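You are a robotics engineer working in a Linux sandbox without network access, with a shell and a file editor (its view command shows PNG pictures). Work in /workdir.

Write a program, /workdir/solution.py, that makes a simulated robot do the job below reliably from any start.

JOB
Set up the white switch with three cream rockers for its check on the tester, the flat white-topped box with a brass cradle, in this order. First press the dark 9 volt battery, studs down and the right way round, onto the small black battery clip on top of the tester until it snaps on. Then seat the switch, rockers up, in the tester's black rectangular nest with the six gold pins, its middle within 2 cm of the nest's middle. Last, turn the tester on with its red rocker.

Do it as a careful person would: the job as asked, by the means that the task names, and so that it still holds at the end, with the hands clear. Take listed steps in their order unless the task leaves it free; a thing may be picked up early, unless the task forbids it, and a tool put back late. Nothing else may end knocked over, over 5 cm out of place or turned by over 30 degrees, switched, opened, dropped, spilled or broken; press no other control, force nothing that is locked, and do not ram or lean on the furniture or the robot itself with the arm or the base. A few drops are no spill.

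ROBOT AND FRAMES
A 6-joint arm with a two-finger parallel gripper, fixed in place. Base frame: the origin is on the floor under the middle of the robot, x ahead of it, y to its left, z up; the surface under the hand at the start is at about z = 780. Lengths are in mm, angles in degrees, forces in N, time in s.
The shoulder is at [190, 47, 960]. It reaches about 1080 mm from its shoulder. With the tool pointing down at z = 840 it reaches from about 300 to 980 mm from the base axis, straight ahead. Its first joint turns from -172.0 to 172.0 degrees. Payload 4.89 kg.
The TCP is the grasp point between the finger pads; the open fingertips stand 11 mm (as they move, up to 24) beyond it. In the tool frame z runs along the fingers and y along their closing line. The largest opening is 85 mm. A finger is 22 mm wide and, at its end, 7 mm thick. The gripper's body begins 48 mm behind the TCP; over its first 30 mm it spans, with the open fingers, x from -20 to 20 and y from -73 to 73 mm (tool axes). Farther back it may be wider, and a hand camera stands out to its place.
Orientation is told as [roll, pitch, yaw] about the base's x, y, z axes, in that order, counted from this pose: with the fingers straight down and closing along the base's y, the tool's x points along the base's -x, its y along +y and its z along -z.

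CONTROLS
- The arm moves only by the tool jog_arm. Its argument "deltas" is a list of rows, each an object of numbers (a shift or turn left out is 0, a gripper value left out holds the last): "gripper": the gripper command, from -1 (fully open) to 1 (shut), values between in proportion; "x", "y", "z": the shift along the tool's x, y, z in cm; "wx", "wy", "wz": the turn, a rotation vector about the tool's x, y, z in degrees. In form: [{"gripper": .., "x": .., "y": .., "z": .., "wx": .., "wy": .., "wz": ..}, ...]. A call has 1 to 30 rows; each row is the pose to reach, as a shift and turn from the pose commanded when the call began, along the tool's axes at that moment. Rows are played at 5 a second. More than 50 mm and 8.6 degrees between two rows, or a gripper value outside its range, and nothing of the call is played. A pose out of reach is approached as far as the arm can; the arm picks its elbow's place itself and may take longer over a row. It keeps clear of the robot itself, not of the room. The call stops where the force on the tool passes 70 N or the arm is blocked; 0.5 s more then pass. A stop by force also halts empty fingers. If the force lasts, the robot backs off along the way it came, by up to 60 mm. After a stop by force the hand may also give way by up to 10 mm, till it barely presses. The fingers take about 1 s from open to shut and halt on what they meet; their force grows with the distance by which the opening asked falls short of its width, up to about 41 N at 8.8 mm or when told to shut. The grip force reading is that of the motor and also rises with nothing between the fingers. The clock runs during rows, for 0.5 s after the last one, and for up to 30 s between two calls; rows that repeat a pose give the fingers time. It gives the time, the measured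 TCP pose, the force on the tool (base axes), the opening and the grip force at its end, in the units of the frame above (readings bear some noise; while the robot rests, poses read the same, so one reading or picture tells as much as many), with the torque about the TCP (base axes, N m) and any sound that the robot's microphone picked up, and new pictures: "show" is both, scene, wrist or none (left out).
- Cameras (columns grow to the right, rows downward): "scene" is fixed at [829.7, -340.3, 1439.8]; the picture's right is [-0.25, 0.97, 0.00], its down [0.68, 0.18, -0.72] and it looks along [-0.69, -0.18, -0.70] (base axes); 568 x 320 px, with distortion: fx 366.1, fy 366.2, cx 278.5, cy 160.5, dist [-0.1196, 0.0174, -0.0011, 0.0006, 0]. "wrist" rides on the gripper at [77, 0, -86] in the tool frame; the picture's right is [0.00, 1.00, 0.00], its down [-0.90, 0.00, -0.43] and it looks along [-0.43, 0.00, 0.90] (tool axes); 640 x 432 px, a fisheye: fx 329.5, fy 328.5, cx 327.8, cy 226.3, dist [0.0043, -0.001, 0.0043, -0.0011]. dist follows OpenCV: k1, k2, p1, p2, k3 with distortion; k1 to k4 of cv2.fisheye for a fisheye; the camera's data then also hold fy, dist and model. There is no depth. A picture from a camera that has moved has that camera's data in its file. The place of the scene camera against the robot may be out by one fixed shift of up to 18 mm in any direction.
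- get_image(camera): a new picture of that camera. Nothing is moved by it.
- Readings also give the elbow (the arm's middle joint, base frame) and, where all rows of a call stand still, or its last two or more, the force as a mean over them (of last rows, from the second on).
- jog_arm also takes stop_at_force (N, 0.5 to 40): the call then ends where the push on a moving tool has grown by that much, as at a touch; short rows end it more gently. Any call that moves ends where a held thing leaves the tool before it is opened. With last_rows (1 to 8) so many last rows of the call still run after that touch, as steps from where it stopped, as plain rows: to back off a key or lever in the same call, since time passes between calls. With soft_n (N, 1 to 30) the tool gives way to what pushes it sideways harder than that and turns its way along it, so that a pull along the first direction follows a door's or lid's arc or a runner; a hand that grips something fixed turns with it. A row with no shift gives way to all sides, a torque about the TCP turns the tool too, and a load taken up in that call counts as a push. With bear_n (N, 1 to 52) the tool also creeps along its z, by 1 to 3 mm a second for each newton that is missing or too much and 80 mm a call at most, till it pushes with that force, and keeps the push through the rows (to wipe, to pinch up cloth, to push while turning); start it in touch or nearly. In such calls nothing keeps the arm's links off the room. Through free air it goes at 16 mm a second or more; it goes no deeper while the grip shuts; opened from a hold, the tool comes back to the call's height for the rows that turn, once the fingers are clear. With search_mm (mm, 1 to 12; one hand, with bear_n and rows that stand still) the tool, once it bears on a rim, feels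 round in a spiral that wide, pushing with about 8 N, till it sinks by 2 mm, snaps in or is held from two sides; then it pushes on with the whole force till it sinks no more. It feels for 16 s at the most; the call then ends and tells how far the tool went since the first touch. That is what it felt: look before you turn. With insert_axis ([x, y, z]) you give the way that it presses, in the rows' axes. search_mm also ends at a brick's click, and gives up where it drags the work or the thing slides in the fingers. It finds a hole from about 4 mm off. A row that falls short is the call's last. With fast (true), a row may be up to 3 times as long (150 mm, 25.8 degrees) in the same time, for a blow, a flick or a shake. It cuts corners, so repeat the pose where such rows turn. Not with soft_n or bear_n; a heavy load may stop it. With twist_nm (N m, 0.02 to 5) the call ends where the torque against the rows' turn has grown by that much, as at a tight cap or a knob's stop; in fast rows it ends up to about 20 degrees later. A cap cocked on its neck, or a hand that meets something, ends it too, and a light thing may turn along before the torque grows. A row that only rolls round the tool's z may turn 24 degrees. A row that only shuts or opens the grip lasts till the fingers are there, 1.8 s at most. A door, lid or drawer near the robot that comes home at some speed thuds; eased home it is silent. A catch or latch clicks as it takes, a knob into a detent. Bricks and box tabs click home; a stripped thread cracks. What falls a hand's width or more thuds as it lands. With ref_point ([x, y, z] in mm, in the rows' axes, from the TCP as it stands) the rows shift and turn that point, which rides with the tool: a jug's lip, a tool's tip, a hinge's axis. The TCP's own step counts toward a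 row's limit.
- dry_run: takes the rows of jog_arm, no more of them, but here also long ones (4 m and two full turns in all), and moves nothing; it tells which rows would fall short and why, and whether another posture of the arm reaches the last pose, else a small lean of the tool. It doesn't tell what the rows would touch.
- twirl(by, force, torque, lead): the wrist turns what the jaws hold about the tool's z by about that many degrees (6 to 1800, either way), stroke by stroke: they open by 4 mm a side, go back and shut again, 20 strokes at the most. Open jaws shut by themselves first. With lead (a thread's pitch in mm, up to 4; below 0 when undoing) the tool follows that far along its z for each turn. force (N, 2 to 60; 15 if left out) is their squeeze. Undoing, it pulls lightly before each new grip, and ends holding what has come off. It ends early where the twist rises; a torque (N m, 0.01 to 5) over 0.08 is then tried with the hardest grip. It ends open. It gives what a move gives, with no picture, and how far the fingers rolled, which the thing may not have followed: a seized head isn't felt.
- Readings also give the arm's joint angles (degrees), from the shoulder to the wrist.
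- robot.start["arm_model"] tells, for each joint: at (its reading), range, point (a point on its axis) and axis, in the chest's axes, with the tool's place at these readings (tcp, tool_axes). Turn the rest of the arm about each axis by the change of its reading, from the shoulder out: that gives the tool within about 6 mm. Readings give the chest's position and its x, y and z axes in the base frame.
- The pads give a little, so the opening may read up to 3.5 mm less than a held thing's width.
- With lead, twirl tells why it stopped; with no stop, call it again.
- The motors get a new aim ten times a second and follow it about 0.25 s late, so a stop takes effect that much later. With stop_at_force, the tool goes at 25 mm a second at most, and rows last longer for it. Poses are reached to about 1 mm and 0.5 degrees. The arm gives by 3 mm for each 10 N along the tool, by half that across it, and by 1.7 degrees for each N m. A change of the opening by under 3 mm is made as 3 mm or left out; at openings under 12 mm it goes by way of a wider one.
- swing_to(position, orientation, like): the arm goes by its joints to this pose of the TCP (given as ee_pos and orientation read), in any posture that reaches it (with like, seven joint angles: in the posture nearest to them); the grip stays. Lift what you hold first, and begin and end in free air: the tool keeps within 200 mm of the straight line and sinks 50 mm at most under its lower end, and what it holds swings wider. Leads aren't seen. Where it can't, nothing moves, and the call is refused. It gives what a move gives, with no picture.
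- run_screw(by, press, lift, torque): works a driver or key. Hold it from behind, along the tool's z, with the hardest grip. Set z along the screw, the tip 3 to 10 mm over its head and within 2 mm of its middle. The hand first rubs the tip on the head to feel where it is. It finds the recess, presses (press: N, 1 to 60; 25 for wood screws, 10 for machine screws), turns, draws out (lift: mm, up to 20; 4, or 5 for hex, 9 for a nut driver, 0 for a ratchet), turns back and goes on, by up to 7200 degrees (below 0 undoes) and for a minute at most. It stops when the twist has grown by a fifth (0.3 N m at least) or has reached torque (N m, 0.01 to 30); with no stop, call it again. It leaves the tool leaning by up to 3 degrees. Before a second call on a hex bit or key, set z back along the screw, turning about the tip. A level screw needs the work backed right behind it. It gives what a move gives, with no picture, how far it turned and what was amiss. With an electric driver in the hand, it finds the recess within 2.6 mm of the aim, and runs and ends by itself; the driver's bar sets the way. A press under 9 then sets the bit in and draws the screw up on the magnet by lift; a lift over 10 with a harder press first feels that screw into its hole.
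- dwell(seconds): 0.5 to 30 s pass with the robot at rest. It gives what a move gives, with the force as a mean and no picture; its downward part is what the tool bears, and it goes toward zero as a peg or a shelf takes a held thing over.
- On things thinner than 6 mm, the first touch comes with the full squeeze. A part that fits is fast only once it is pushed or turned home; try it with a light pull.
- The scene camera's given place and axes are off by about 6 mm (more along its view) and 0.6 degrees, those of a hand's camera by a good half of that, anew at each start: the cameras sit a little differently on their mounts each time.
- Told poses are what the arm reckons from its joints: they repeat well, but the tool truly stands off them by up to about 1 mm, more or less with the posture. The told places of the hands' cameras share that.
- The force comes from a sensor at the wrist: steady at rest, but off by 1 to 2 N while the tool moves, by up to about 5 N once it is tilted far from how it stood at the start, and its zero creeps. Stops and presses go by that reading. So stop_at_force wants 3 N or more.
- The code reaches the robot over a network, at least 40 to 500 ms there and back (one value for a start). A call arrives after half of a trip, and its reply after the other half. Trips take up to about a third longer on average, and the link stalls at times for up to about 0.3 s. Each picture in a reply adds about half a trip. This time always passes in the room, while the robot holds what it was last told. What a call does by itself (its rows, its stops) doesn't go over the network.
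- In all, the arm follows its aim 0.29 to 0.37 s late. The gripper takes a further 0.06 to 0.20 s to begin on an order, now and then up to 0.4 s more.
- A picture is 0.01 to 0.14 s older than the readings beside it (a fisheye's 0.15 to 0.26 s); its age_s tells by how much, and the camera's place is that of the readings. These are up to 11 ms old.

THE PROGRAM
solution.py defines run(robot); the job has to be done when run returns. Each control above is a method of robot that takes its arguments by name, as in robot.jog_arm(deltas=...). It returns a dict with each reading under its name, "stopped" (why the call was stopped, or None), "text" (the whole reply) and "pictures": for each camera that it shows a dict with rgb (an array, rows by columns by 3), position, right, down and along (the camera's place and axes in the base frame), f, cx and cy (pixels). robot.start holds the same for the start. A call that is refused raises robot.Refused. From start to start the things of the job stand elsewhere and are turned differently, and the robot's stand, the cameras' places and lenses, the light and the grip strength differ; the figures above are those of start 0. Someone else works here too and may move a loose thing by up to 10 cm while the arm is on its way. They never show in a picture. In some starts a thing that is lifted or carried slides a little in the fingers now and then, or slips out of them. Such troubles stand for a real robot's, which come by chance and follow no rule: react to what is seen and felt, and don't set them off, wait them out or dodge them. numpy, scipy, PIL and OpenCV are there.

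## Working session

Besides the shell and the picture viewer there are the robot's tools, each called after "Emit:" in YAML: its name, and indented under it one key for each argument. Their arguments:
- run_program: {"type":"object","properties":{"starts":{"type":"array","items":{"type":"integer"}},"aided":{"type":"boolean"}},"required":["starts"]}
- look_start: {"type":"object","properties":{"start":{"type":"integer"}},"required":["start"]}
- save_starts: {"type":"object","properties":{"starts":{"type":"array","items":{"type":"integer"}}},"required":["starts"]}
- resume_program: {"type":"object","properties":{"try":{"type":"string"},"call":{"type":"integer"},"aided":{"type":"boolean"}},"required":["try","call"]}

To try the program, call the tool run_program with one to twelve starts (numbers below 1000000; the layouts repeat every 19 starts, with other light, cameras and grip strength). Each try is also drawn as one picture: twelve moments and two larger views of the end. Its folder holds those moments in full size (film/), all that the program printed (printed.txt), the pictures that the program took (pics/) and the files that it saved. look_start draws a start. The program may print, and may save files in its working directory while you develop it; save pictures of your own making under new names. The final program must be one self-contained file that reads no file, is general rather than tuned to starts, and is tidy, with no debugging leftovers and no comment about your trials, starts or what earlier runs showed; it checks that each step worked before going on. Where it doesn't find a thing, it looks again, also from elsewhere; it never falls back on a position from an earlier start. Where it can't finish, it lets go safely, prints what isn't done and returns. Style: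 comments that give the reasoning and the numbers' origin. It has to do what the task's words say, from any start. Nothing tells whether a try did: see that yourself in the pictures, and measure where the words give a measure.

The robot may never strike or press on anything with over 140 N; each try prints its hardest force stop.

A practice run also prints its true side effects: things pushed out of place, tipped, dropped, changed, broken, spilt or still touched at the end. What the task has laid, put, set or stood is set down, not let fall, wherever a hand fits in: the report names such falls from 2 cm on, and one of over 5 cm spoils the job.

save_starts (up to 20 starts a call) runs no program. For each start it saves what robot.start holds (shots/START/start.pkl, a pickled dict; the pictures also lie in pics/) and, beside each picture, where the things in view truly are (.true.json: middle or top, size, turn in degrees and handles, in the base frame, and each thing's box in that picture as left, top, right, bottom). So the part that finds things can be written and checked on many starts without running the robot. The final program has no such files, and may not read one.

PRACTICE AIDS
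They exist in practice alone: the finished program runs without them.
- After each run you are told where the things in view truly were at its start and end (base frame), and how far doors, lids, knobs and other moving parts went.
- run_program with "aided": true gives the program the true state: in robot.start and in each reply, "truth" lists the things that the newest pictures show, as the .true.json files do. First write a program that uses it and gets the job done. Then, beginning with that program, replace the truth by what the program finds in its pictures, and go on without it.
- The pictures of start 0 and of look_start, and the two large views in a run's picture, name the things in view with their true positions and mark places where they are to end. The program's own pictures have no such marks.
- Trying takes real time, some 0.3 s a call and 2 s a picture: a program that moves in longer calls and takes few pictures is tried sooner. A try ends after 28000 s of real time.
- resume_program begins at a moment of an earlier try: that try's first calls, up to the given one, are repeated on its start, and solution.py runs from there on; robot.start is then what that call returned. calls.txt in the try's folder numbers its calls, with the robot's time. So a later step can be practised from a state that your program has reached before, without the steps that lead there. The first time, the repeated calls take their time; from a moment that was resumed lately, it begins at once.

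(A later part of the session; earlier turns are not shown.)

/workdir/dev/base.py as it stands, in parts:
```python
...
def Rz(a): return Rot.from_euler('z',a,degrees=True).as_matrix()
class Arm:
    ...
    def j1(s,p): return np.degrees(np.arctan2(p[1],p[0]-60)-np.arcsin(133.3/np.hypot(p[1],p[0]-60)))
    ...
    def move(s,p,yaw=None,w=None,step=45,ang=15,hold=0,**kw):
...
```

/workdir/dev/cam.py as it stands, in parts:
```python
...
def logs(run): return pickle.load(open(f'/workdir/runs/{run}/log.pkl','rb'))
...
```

```bash
cd /workdir; cat dev/aided1.py; cat dev/t5.py; cat dev/mont.py; cat dev/tile.py
```

```text
import numpy as np, cv2, pickle, json
from scipy.spatial.transform import Rotation as Rot
R0=np.diag([-1.,1.,-1.])
def rot(o): return Rot.from_euler('xyz',o,degrees=True).as_matrix()@R0
def Rz(a): return Rot.from_euler('z',a,degrees=True).as_matrix()
class Arm:
    def __init__(s,robot):
        s.r=robot; s.last=robot.start; s.log=[]
    @property
    def p(s): return np.array(s.last['ee_pos'],float)
    @property
    def R(s): return rot(s.last['orientation'])
    def j1(s,p): return np.degrees(np.arctan2(p[1],p[0]-60)-np.arcsin(133.3/np.hypot(p[1],p[0]-60)))
    def unwrap(s,yaw,p): j=s.j1(p); return j+(yaw-j+180)%360-180
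    def move(s,p,yaw=None,w=None,step=45,ang=15,hold=0,**kw):
        p=np.array(p,float); p0=s.p; Rs=s.R
        y0=s.unwrap(s.last['orientation'][2],p0); y1=y0 if yaw is None else s.unwrap(yaw,p)
        n=max(1,int(np.ceil(max(np.linalg.norm(p-p0)/step,abs(y1-y0)/8))))
        todo=list(range(1,n+1))
        while todo:
            part,todo=todo[:20],todo[20:]; rows=[]; pc=s.p; Rc=s.R
            for i in part+([] if todo else [n]*hold):
                f=i/n; d=Rc.T@(p0+(p-p0)*f-pc); wv=Rot.from_matrix(Rc.T@Rz(y0+(y1-y0)*f)@R0).as_rotvec(degrees=True)
                row=dict(zip(('x','y','z','wx','wy','wz'),map(float,[*(d/10),*wv])))
                if w is not None: row['gripper']=float(np.clip(1-w/42.5,-1,1))
                rows.append(row)
            s.last=s.r.jog_arm(deltas=rows,**kw)
            if s.last['stopped']: break
        return s.last
    def rows(s,rows,**kw):
        s.last=s.r.jog_arm(deltas=rows,**kw); return s.last
    def grip(s,w,n=1): return s.rows([{'gripper':float(np.clip(1-w/42.5,-1,1))}]*n)
    def snap(s,name,cam='wrist'):
        r=s.r.get_image(camera=cam)
        s.log.append((name,r,s.last))
        pickle.dump(s.log,open('log.pkl','wb'))
        return r
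    def say(s,n):
        t=[l for l in s.last['text'].split('\n') if not l.startswith(('joint','elbow','chest'))]
        print(n,'|',' | '.join(t), '| STOP' if s.last['stopped'] else '',s.last['stopped'] or '')
def T(r,name):
    for t in r['truth']:
        if t['name']==name: return t
def short(t): return t and (t.get('centre'),t.get('yaw'),t.get('tilt'),t.get('foot_top_z'))
def run(robot):
    a=Arm(robot); K={}
    def look(name,*names):
        r=a.snap(name)
        for t in r['truth']: K[t['name']]=t
        print(name,'t=%.1f'%a.last['clock'],a.last['ee_pos'],a.last['orientation'][2],'w',a.last['gripper_width'],a.last['finger_force'],[short(T(r,n)) for n in names])
    def ev(n):
        l=a.last
        if l['stopped'] or l.get('heard') or 'short' in l['text']: print('   ',n,l['clock'],l['ee_pos'],l['wrist_force'],'HEARD',l.get('heard'),'STOP',(l['stopped'] or '')[:90], 'SHORT' if 'short' in l['text'] else '')
    B,S,TE='9 volt battery','white triple switch','continuity tester'
    for t in robot.start['truth']: K[t['name']]=t
    print([short(K.get(n)) for n in (B,S,TE)])
    a.move([330,-560,1080],-45,hold=2); look('over',B,S,TE)
    c=np.array(K[TE]['centre']); ty=K[TE]['yaw']
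    for yaw in (0,-90,-180):
        a.move(c+[0,0,130],yaw,hold=2); look('tester',TE)
    b=np.array(K[B]['centre']); a.move([b[0],b[1],900],0,hold=2); look('bat',B)
    b=np.array(K[B]['centre']); by=K[B]['yaw']; c=np.array(K[TE]['centre']); ty=K[TE]['yaw']; k=c+Rz(ty)@[87,41.6,0]
    g=[x for x in (0,180) if abs(a.unwrap(by+x,b)-a.j1(b))<165 and abs(a.unwrap(ty+x,k)-a.j1(k))<165][0]
    a.move([b[0],b[1],870],by+g,w=45,hold=2); look('bat2',B)
    b=np.array(K[B]['centre'])
    a.move([b[0],b[1],827],by+g,step=20,hold=1); ev('down'); a.grip(0); look('gripped',B)
    a.move([b[0],b[1],895],by+g,step=20,hold=2); ev('lift'); look('lifted',B)
    a.move([k[0],k[1],895],ty+g,hold=2); ev('carry'); look('carried',B,TE)
    if a.last['gripper_width']>10:
        c=np.array(K[TE]['centre']); ty=K[TE]['yaw']; k=c+Rz(ty)@[87,41.6,0]
        d=np.array(K[B]['centre'])-a.p; d[2]=0; k=k-(d if np.linalg.norm(d)>1.5 else 0)
        a.move([k[0],k[1],880],ty+g,hold=2); look('above',B)
        a.move([k[0],k[1],855],ty+g,step=2,stop_at_force=3); ev('touch'); look('touch',B)
        for f in (5,8,11,14,17,20,24,28,32):
            a.rows([{}]*5,bear_n=f); print('    bear',f,a.last['ee_pos'],a.last['mean force'],a.last.get('heard'))
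            if a.last.get('heard'): break
        look('pressed',B)
    a.grip(40); a.move(a.p*[1,1,0]+[0,0,930],hold=2); ev('rel'); look('released',B,TE)
    s=np.array(K[S]['centre']); a.move([s[0],s[1],930],-90,w=85,hold=2); look('sw',S)
    s=np.array(K[S]['centre']); sy=K[S]['yaw']; c=np.array(K[TE]['centre']); ty=K[TE]['yaw']; n=c+Rz(ty)@[-70,8,0]
    gy=sy+90 if abs(a.unwrap(sy+90,s)-a.j1(s))<90 else sy-90
    ny=ty+90 if abs(a.unwrap(ty+90,n)-a.j1(n))<90 else ty-90
    p=s+Rz(gy)@[25,0,0]
    a.move([p[0],p[1],860],gy,w=78,hold=2); look('sw2',S)
    a.move([p[0],p[1],812],gy,step=15,hold=1); ev('down'); a.grip(0); look('gripped',S)
    a.move([p[0],p[1],900],gy,step=20,hold=2); ev('lift'); look('lifted',S)
    p=n+Rz(ny)@[25,0,0]
    a.move([p[0],p[1],900],ny,hold=2); ev('carry'); look('carried',S,TE)
    if a.last['gripper_width']>10:
        d=np.array(K[S]['centre'])-n; d[2]=0; p=p-(d if np.linalg.norm(d)>1.5 else 0)
        a.move([p[0],p[1],875],ny,hold=2); look('above',S)
        a.move([p[0],p[1],835],ny,step=2,stop_at_force=4); ev('touch'); look('touch',S)
        a.rows([{}]*5,bear_n=8); print('    bear',a.last['ee_pos'],a.last['mean force'],a.last.get('heard'))
    a.grip(70); ev('open'); a.move(a.p*[1,1,0]+[0,0,920],hold=2); ev('rel'); look('released',S,TE)
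    c=np.array(K[TE]['centre']); ty=K[TE]['yaw']; p=c+Rz(ty)@[93.5,-49,0]
    ry=ty+90 if abs(a.unwrap(ty+90,p)-a.j1(p))<160 else ty-90
    a.move([p[0],p[1],920],ry,w=0); a.move([p[0],p[1],860],ry,hold=2); look('rocker')
    a.move([p[0],p[1],838],ry,step=1.5,stop_at_force=3); ev('touch')
    for f in (3,5,8,12,16,20):
        if a.last.get('heard'): break
        a.rows([{}]*5,bear_n=f); print('    bear',f,a.last['ee_pos'],a.last['mean force'],a.last.get('heard'))
    a.move([p[0],p[1],920],ry,w=85,hold=2); look('end',B,S,TE); print(K['tester power switch']['now'])
# offline: fit dimensions of the tester's dark parts by multi-view edges
from cam import *
from scipy.optimize import least_squares
from scipy.ndimage import map_coordinates, gaussian_filter1d
L=logs('002_start0'); m0=np.load('m0.npy'); raw=[L[i][1]['pictures']['wrist'] for i in (0,1,2,3,4,5,6,7,8,9,10)]
par=dict(nx=-70,ny=8,ox=27.5,oy=34,ix=22.5,iy=29,nh=20,tl=12,tx0=30.5,tx1=33.5,ty0=51.5,ty1=54.5,th=26,s0=4,s1=10,
  cx=87,cy=42,ca=14.5,cb=10,ch=2,rx=85,ry=-48,ra=14.5,rb=8.5,rh=2,kx0=-8,kx1=101,ky0=-31,ky1=16,kh=24,kw=2,tx=385,ty=-480,tyaw=-140,tz=816,bias=0)
def boxes(p):
    g=lambda k:p[k]; nx,ny=p['nx'],p['ny']; B=[]
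    for s in (-1,1):
        B.append((*sorted((nx+s*p['ix'],nx+s*p['ox'])),ny-p['oy'],ny+p['oy'],0,p['nh']))
        yy=sorted((ny+s*p['iy'],ny+s*p['oy']))
        B.append((nx-p['ix'],nx-p['s1'],*yy,0,p['nh']));B.append((nx+p['s1'],nx+p['ix'],*yy,0,p['nh']));B.append((nx-p['s0'],nx+p['s0'],*yy,0,p['nh']))
        B.append((*sorted((nx+s*p['tx0'],nx+s*p['tx1'])),ny-p['tl'],ny+p['tl'],0,p['th']))
        B.append((nx-p['tl'],nx+p['tl'],*sorted((ny+s*p['ty0'],ny+s*p['ty1'])),0,p['th']))
    B.append((p['cx']-p['ca'],p['cx']+p['ca'],p['cy']-p['cb'],p['cy']+p['cb'],0,p['ch']))
    B.append((p['rx']-p['ra'],p['rx']+p['ra'],p['ry']-p['rb'],p['ry']+p['rb'],0,p['rh']))
    B.append((p['kx0'],p['kx1'],p['ky0'],p['ky1'],0,p['kh']))
    B.append((-110,110,-70,70,-36,0))
    return np.array(B,float).reshape(-1,3,2)
def cast(B,o,d):
    t0=(B[None,:,:,0]-o)/d[:,None,:]; t1=(B[None,:,:,1]-o)/d[:,None,:]
    a=np.minimum(t0,t1).max(2); b=np.maximum(t0,t1).min(2); a[(a>b)|(a<0)]=np.inf
    i=a.argmin(1); t=a.min(1); i[np.isinf(t)]=-1; return t,i
B=boxes(par); S=[]
for bi,b in enumerate(B[:-1]):
    for ax in range(3):
        n=int((b[ax,1]-b[ax,0])/1.5)
        for u in (0,1):
            for v in (0,1):
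                for f in (np.arange(n)+.5)/max(n,1):
                    q=[u,v]; q.insert(ax,f); S.append((bi,ax,*q))
S=np.array(S); bi=S[:,0].astype(int); ax=S[:,1].astype(int); fr=S[:,2:]
def pts(p):
    B=boxes(p); P=B[bi,:,0]+fr*(B[bi,:,1]-B[bi,:,0]); R=Rz(p['tyaw']); o=np.array([p['tx'],p['ty'],p['tz']])
    return P@R.T+o, R, o, B
m=m0.copy(); keys=[k for k in par if k not in('tz','kw','nx','ny')]
for it,rad in enumerate((8,6,4,3,2.5,2.5,2.5)):
    P,R,o,B=pts(par); obs=[]
    for k,pic in enumerate(raw):
        q=fix(pic,m); uv=proj(q,P); t=proj(q,P+np.eye(3)[ax]@R.T*.5)-uv; t/=np.linalg.norm(t,axis=1,keepdims=True); n=np.c_[-t[:,1],t[:,0]]
        oc=(q['position']-o)@R
        def sh(d):
            i=cast(B,oc,ray(q,uv+d*n)@R)[1]; return np.where(i==len(B)-1,1,np.where(i<0,.9,0))
        a,b,a2,b2=sh(-.7),sh(.7),sh(-3),sh(3)
        d=(P-q['position']); dist=np.linalg.norm(d,axis=1); vis=cast(B,oc,(d/dist[:,None])@R)[0]>dist-.6
        fing=(uv[:,1]>265)&((uv[:,0]<220)|(uv[:,0]>422))|(uv[:,1]>410)
        ok=vis&(abs(a-b)>.5)&(a==a2)&(b==b2)&~fing&(uv[:,1]>5)&(uv[:,0]>20)&(uv[:,0]<620)
        n=n*np.sign(b-a)[:,None]; idx=np.where(ok)[0]
        ss=np.arange(-rad-1,rad+1.01,.25); g=pic['rgb'].astype(float).mean(2)
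        xy=uv[idx,None]+ss[None,:,None]*n[idx,None]
        pr=gaussian_filter1d(map_coordinates(g,[xy[...,1],xy[...,0]],order=3,mode='nearest'),2,order=1,axis=1)*4
        j=pr[:,4:-4].argmax(1)+4; r=np.arange(len(j)); y0,y1,y2=pr[r,j-1],pr[r,j],pr[r,j+1]
        good=(y1>12)&(y1>=y0)&(y1>=y2); off=ss[j]+.25*.5*(y0-y2)/(y0-2*y1+y2-1e-9)
        idx=idx[good]; obs.append((idx,uv[idx]+off[good,None]*n[idx],n[idx]))
    x0=np.array([par[k] for k in keys],float)
    def res(x):
        p=dict(par); p.update(zip(keys,x)); P=pts(p)[0]
        return np.concatenate([((proj(fix(pic,x[len(keys):]),P[i])-u)*n).sum(1)+p['bias'] for pic,(i,u,n) in zip(raw,obs)]+[(x[:len(keys)]-x0)*.2,(x[len(keys):]-m0)*[3,3,3,10,10,10]])
    r=least_squares(res,np.r_[x0,m],loss='cauchy',f_scale=.7 if it>1 else 2,max_nfev=12)
    par.update(zip(keys,r.x)); m=r.x[len(keys):]
print(len(r.fun),np.median(abs(r.fun)),m.round(2)); print({k:round(float(v),1) for k,v in par.items()})
ims=[]
for k in (1,3,4,5):
    im=cv2.resize(raw[k]['rgb'][...,::-1],None,fx=1.5,fy=1.5,interpolation=cv2.INTER_CUBIC); uv=proj(fix(raw[k],m),pts(par)[0][obs[k][0]])
    for u in uv: cv2.circle(im,tuple(((u+.5)*1.5-.5).round().astype(int)),1,(0,0,255),-1)
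    ims.append(im)
cv2.imwrite('a.png',np.vstack([np.hstack(ims[:2]),np.hstack(ims[2:])])[:1150])
import pickle, json, numpy as np, cv2, sys
def load(s): return pickle.load(open(f'/workdir/shots/{s}/start.pkl','rb'))
def truth(s):
    t={}
    for c in ('scene','wrist'):
        for x in json.load(open(f'/workdir/shots/{s}/pics/000_{c}.true.json'))['things']: t[x['name']]=x
    return t
if __name__=='__main__':
  for s in range(19):
    d=load(s); t=truth(s)
    print(s,d['ee_pos'],d['orientation'],d['joint angles'],d['chest position'],d['pictures']['scene']['position'],d['pictures']['scene']['rgb'].shape,d['pictures']['wrist']['rgb'].shape, d['arm_model']['point'][1])
    for n,x in t.items():
        if 'rocker' in n: continue
        print('    ',n,x.get('centre',x.get('top')),x.get('size'),x.get('yaw'),x.get('tilt'),x.get('foot_top_z'),x.get('now'))
  for c,n in (('scene',3),('wrist',3)):
    for k,rng in enumerate((range(0,9),range(9,18))):
        ims=[cv2.putText(cv2.resize(load(s)['pictures'][c]['rgb'][...,::-1].copy(),(568,320) if c=='scene' else (640,432)),str(s),(5,25),0,1,(0,255,0),2) for s in rng]
        cv2.imwrite(f'/workdir/dev/m_{c}{k}.png',np.vstack([np.hstack(ims[i:i+3]) for i in range(0,9,3)]))
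import sys, cv2, numpy as np
out=sys.argv[1]; n=int(sys.argv[2]); sc=float(sys.argv[3]); fs=sys.argv[4:]
ims=[]
for f in fs:
    im=cv2.imread(f); im=cv2.resize(im,(int(640*sc),int(432*sc)),interpolation=cv2.INTER_CUBIC)
    cv2.putText(im,f.split('/')[-1][:3],(5,20),0,0.6,(0,255,0),2); ims.append(im)
while len(ims)%n: ims.append(ims[0]*0)
cv2.imwrite(out,np.vstack([np.hstack(ims[i:i+n]) for i in range(0,len(ims),n)]))
```

View /workdir/dev/m_scene0.png

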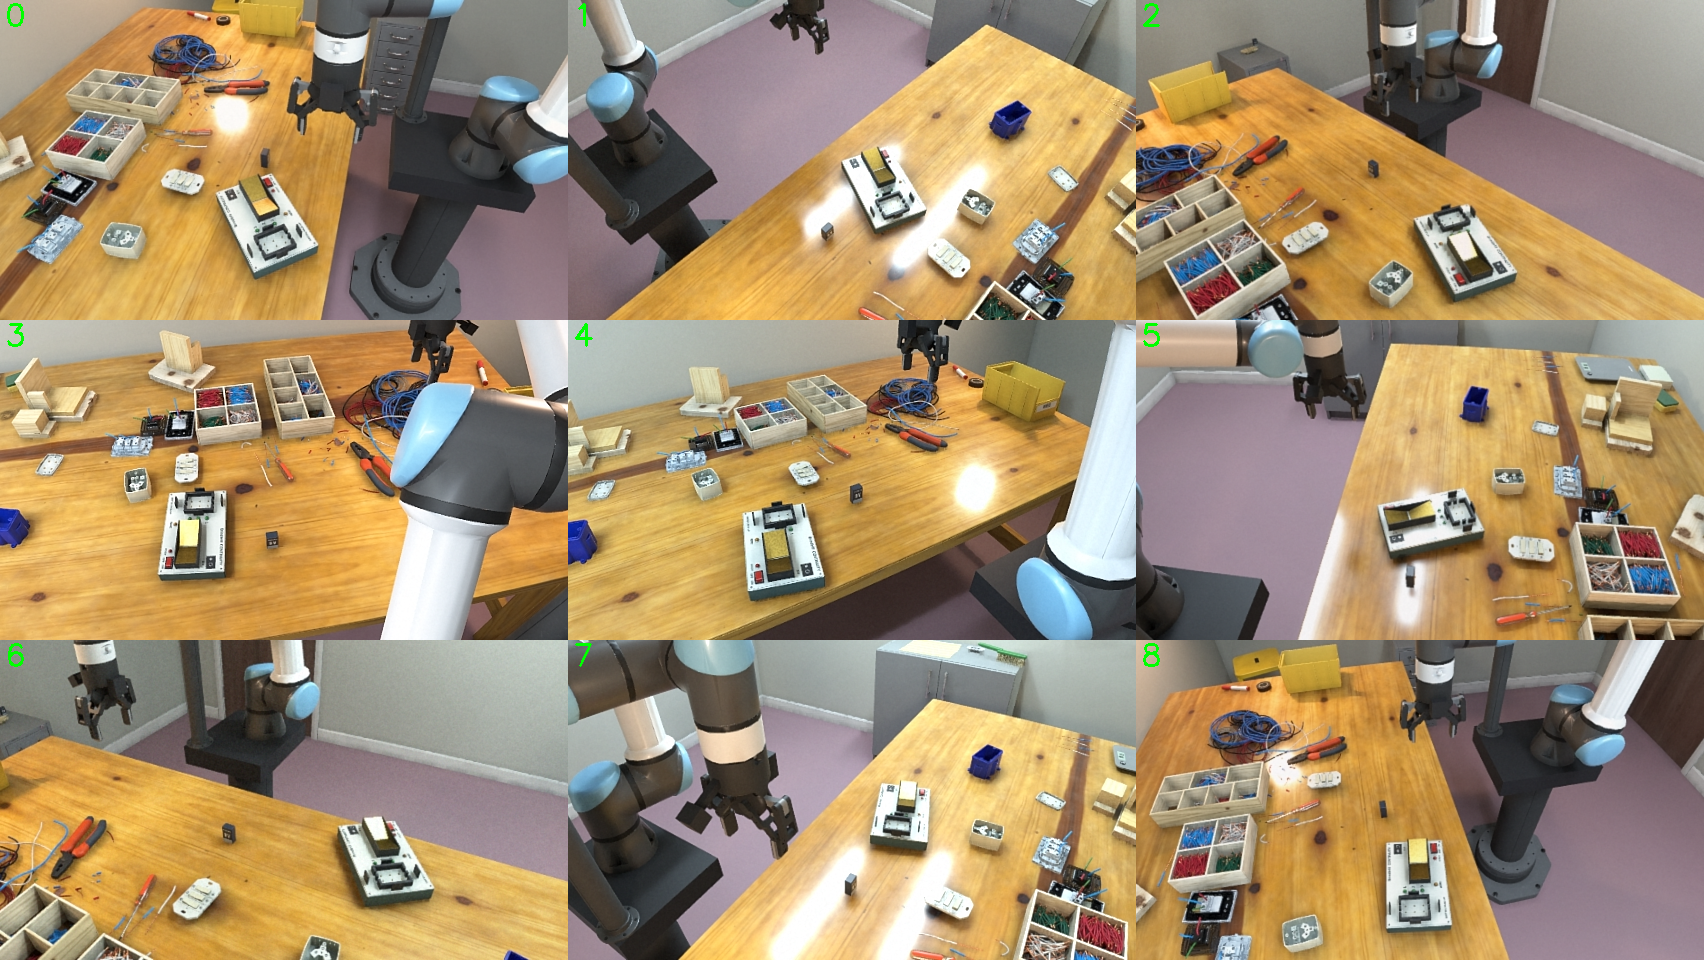

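```bash
cd /workdir; ls runs/005_start0 runs/005_start0/pics | head -60; cd dev; python -c "
from cam import *
L=logs('005_start0')
print([l[0] for l in L])
for t in L[0][1]['truth']: print(t)
"; python tile.py a.png 3 0.9 $(ls ../runs/005_start0/pics/*wrist.png | sed -n 2,10p)
```

```text
runs/005_start0:
calls.txt
film
film.png
log.pkl
pics
printed.txt
solution.py

runs/005_start0/pics:
000_scene.json
000_scene.png
000_wrist.json
000_wrist.png
002_wrist.json
002_wrist.png
004_wrist.json
004_wrist.png
007_wrist.json
007_wrist.png
009_wrist.json
009_wrist.png
013_wrist.json
013_wrist.png
017_wrist.json
017_wrist.png
021_wrist.json
021_wrist.png
023_wrist.json
023_wrist.png
025_wrist.json
025_wrist.png
029_wrist.json
029_wrist.png
031_wrist.json
031_wrist.png
034_wrist.json
034_wrist.png
037_wrist.json
037_wrist.png
040_wrist.json
040_wrist.png
042_wrist.json
042_wrist.png
044_wrist.json
044_wrist.png
047_wrist.json
047_wrist.png
051_wrist.json
051_wrist.png
055_wrist.json
055_wrist.png
059_wrist.json
059_wrist.png
['over', 'tester', 'tester', 'tester', 'bat', 'bat2', 'gripped', 'lifted', 'carried', 'released', 'sw', 'sw2', 'gripped', 'lifted', 'carried', 'above', 'touch', 'released', 'rocker', 'end']
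{'name': 'continuity tester', 'centre': [385.0, -480.0, 810.0], 'size': [220.0, 140.0, 60.0], 'yaw': -140.0, 'tilt': 0, 'foot_top_z': [780.0, 840.0]}
{'name': 'white triple switch', 'centre': [322.0, -699.0, 792.0], 'size': [58.0, 100.0, 25.0], 'yaw': 177.0, 'tilt': 0, 'foot_top_z': [780.0, 805.0]}
{'name': 'tester nest', 'top': [443.0, -440.0, 816.0], 'size': [61.0, 103.0], 'yaw': -140.0}
{'name': 'tester power switch', 'centre': [290.0, -498.0, 819.0], 'moves': 'turns', 'axis': [0.65, -0.76, 0.0], 'pivot': [290.0, -498.0, 818.0], 'now': -7.0, 'shut_open': [-7.0, 7.0]}
{'name': 'white switch third rocker', 'centre': [323.0, -680.0, 804.0], 'moves': 'turns', 'axis': [-0.06, -1.0, 0.0], 'pivot': [323.0, -680.0, 804.0], 'now': 7.0, 'shut_open': [-7.0, 7.0]}
{'name': '9 volt battery', 'centre': [200.0, -530.0, 803.0], 'size': [26.0, 17.0, 46.0], 'yaw': 180.0, 'tilt': 0, 'foot_top_z': [780.0, 827.0]}
{'name': 'white switch second rocker', 'centre': [322.0, -699.0, 804.0], 'moves': 'turns', 'axis': [-0.06, -1.0, 0.0], 'pivot': [322.0, -699.0, 804.0], 'now': 7.0, 'shut_open': [-7.0, 7.0]}
{'name': 'white switch first rocker', 'centre': [321.0, -718.0, 804.0], 'moves': 'turns', 'axis': [-0.06, -1.0, 0.0], 'pivot': [321.0, -718.0, 804.0], 'now': -7.0, 'shut_open': [-7.0, 7.0]}
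{'name': 'single-stripped white lead', 'centre': [187.0, -765.0, 782.0], 'size': [128.0, 5.0, 3.0], 'yaw': 102.0, 'tilt': 0, 'foot_top_z': [780.0, 783.0]}
{'name': 'cream surface socket', 'centre': [508.0, -749.0, 800.0], 'size': [58.0, 77.0, 40.0], 'yaw': -174.0, 'tilt': 0, 'foot_top_z': [780.0, 819.0]}
{'name': 'clear-handled screwdriver', 'centre': [145.0, -784.0, 788.0], 'size': [165.0, 19.0, 17.0], 'yaw': -73.0, 'tilt': 0, 'foot_top_z': [780.0, 797.0]}
{'name': 'single-stripped blue lead', 'centre': [170.0, -812.0, 782.0], 'size': [86.0, 4.0, 4.0], 'yaw': 89.0, 'tilt': 0, 'foot_top_z': [780.0, 784.0]}
{'name': 'hooked white wire', 'centre': [224.0, -861.0, 782.0], 'size': [39.0, 23.0, 5.0], 'yaw': 29.0, 'tilt': 0, 'foot_top_z': [779.0, 784.0]}
{'name': 'short white wire', 'centre': [246.0, -913.0, 829.0], 'size': [58.0, 9.0, 4.0], 'yaw': -59.0, 'tilt': 62, 'foot_top_z': [819.0, 840.0]}
{'name': 'short white wire', 'centre': [235.0, -914.0, 824.0], 'size': [61.0, 12.0, 4.0], 'yaw': -160.0, 'tilt': 93, 'foot_top_z': [806.0, 842.0]}
{'name': 'short white wire', 'centre': [215.0, -914.0, 831.0], 'size': [60.0, 5.0, 3.0], 'yaw': -136.0, 'tilt': 79, 'foot_top_z': [824.0, 839.0]}
```

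View /workdir/dev/a.png

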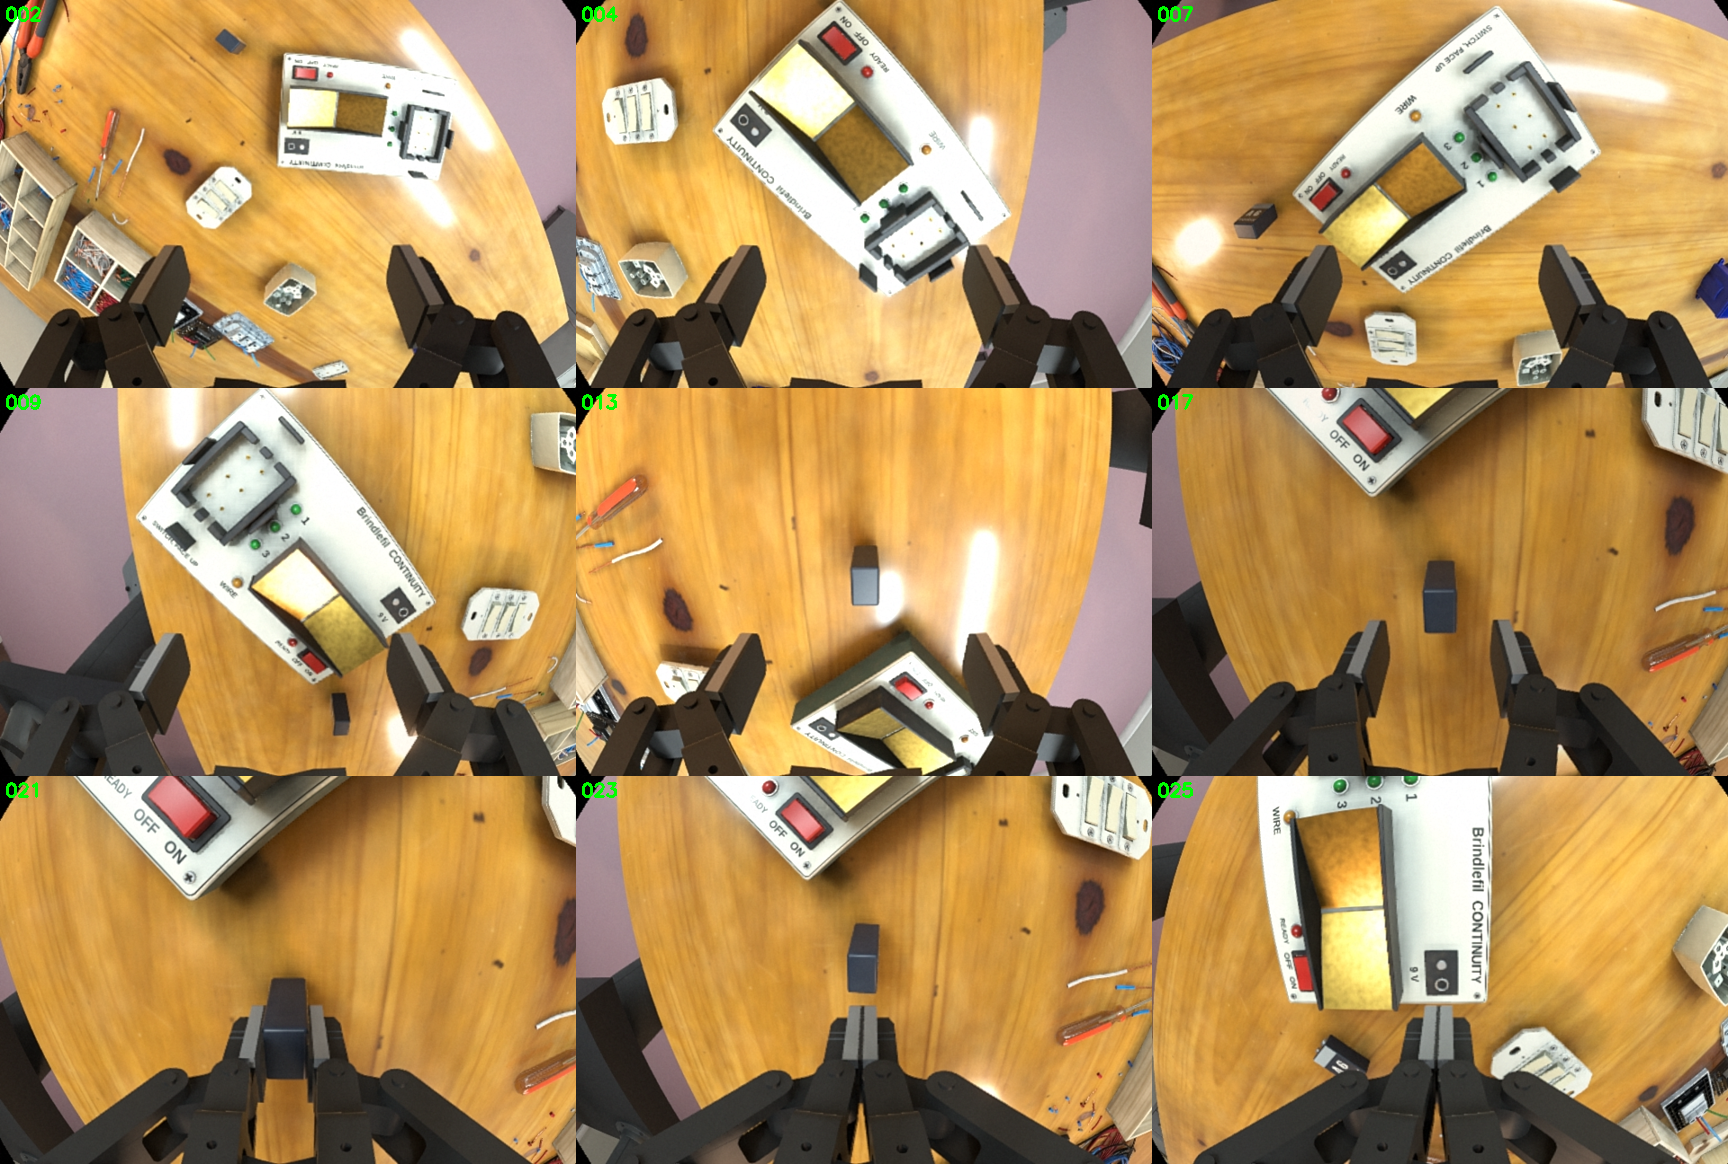

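```bash
cd /workdir; df -h . | tail -1; cat runs/005_start0/pics/004_wrist.json; echo; cat dev/base.py > solution.py; cat >> solution.py <<'EOF'
def run(robot):
    a=Arm(robot); K={}; log=[('start',robot.start,robot.start)]
    B,S,TE='9 volt battery','white triple switch','continuity tester'
    def look(name):
        r=robot.get_image(camera='wrist'); log.append((name,r,a.last))
        for t in r['truth']: K[t['name']]=t
    for t in robot.start['truth']: K[t['name']]=t
    def view(name,c,yaw,z,off=35):
        p=np.array([c[0],c[1],z],float)+Rz(yaw)@[off,0,0]
        r=np.hypot(p[0]-60,p[1]); lim=860 if z>930 else 890
        if r>lim: p[:2]=[60,0]+(p[:2]-[60,0])*lim/r
        a.move(p,yaw,hold=2); look(name)
    c=np.array(K[TE]['centre']); j=a.j1(c)
    view('over',c,j,1100,0)
    for dy,z in ((110,990),(0,930),(-110,960)): view('cal',c,j+dy,z)
    if B in K:
        b=np.array(K[B]['centre']); view('bat_far',b,a.j1(b),960)
        b=np.array(K[B]['centre']); view('bat_near',b,0,880,0); view('bat_side',b,-90,900,0)
    if S in K:
        s=np.array(K[S]['centre']); a.move(a.p*[1,1,0]+[0,0,960]); view('sw_far',s,a.j1(s)+180-20,960)
        s=np.array(K[S]['centre']); view('sw_near',s,K[S]['yaw']+90,880,25)
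    pickle.dump(log,open('log.pkl','wb'))
EOF
```

```text
/dev/vda        252G  2.0G   80G   3% /
{"position": [308.4, -480.0, 1027.8], "right": [0.0047, 1.0, -0.005], "down": [0.9045, -0.0021, 0.4264], "along": [0.4264, -0.0065, -0.9045], "f": 329.5, "cx": 327.8, "cy": 226.3, "fy": 328.5, "dist": [0.0043, -0.001, 0.0043, -0.0011], "model": "fisheye", "age_s": 0.209}
```

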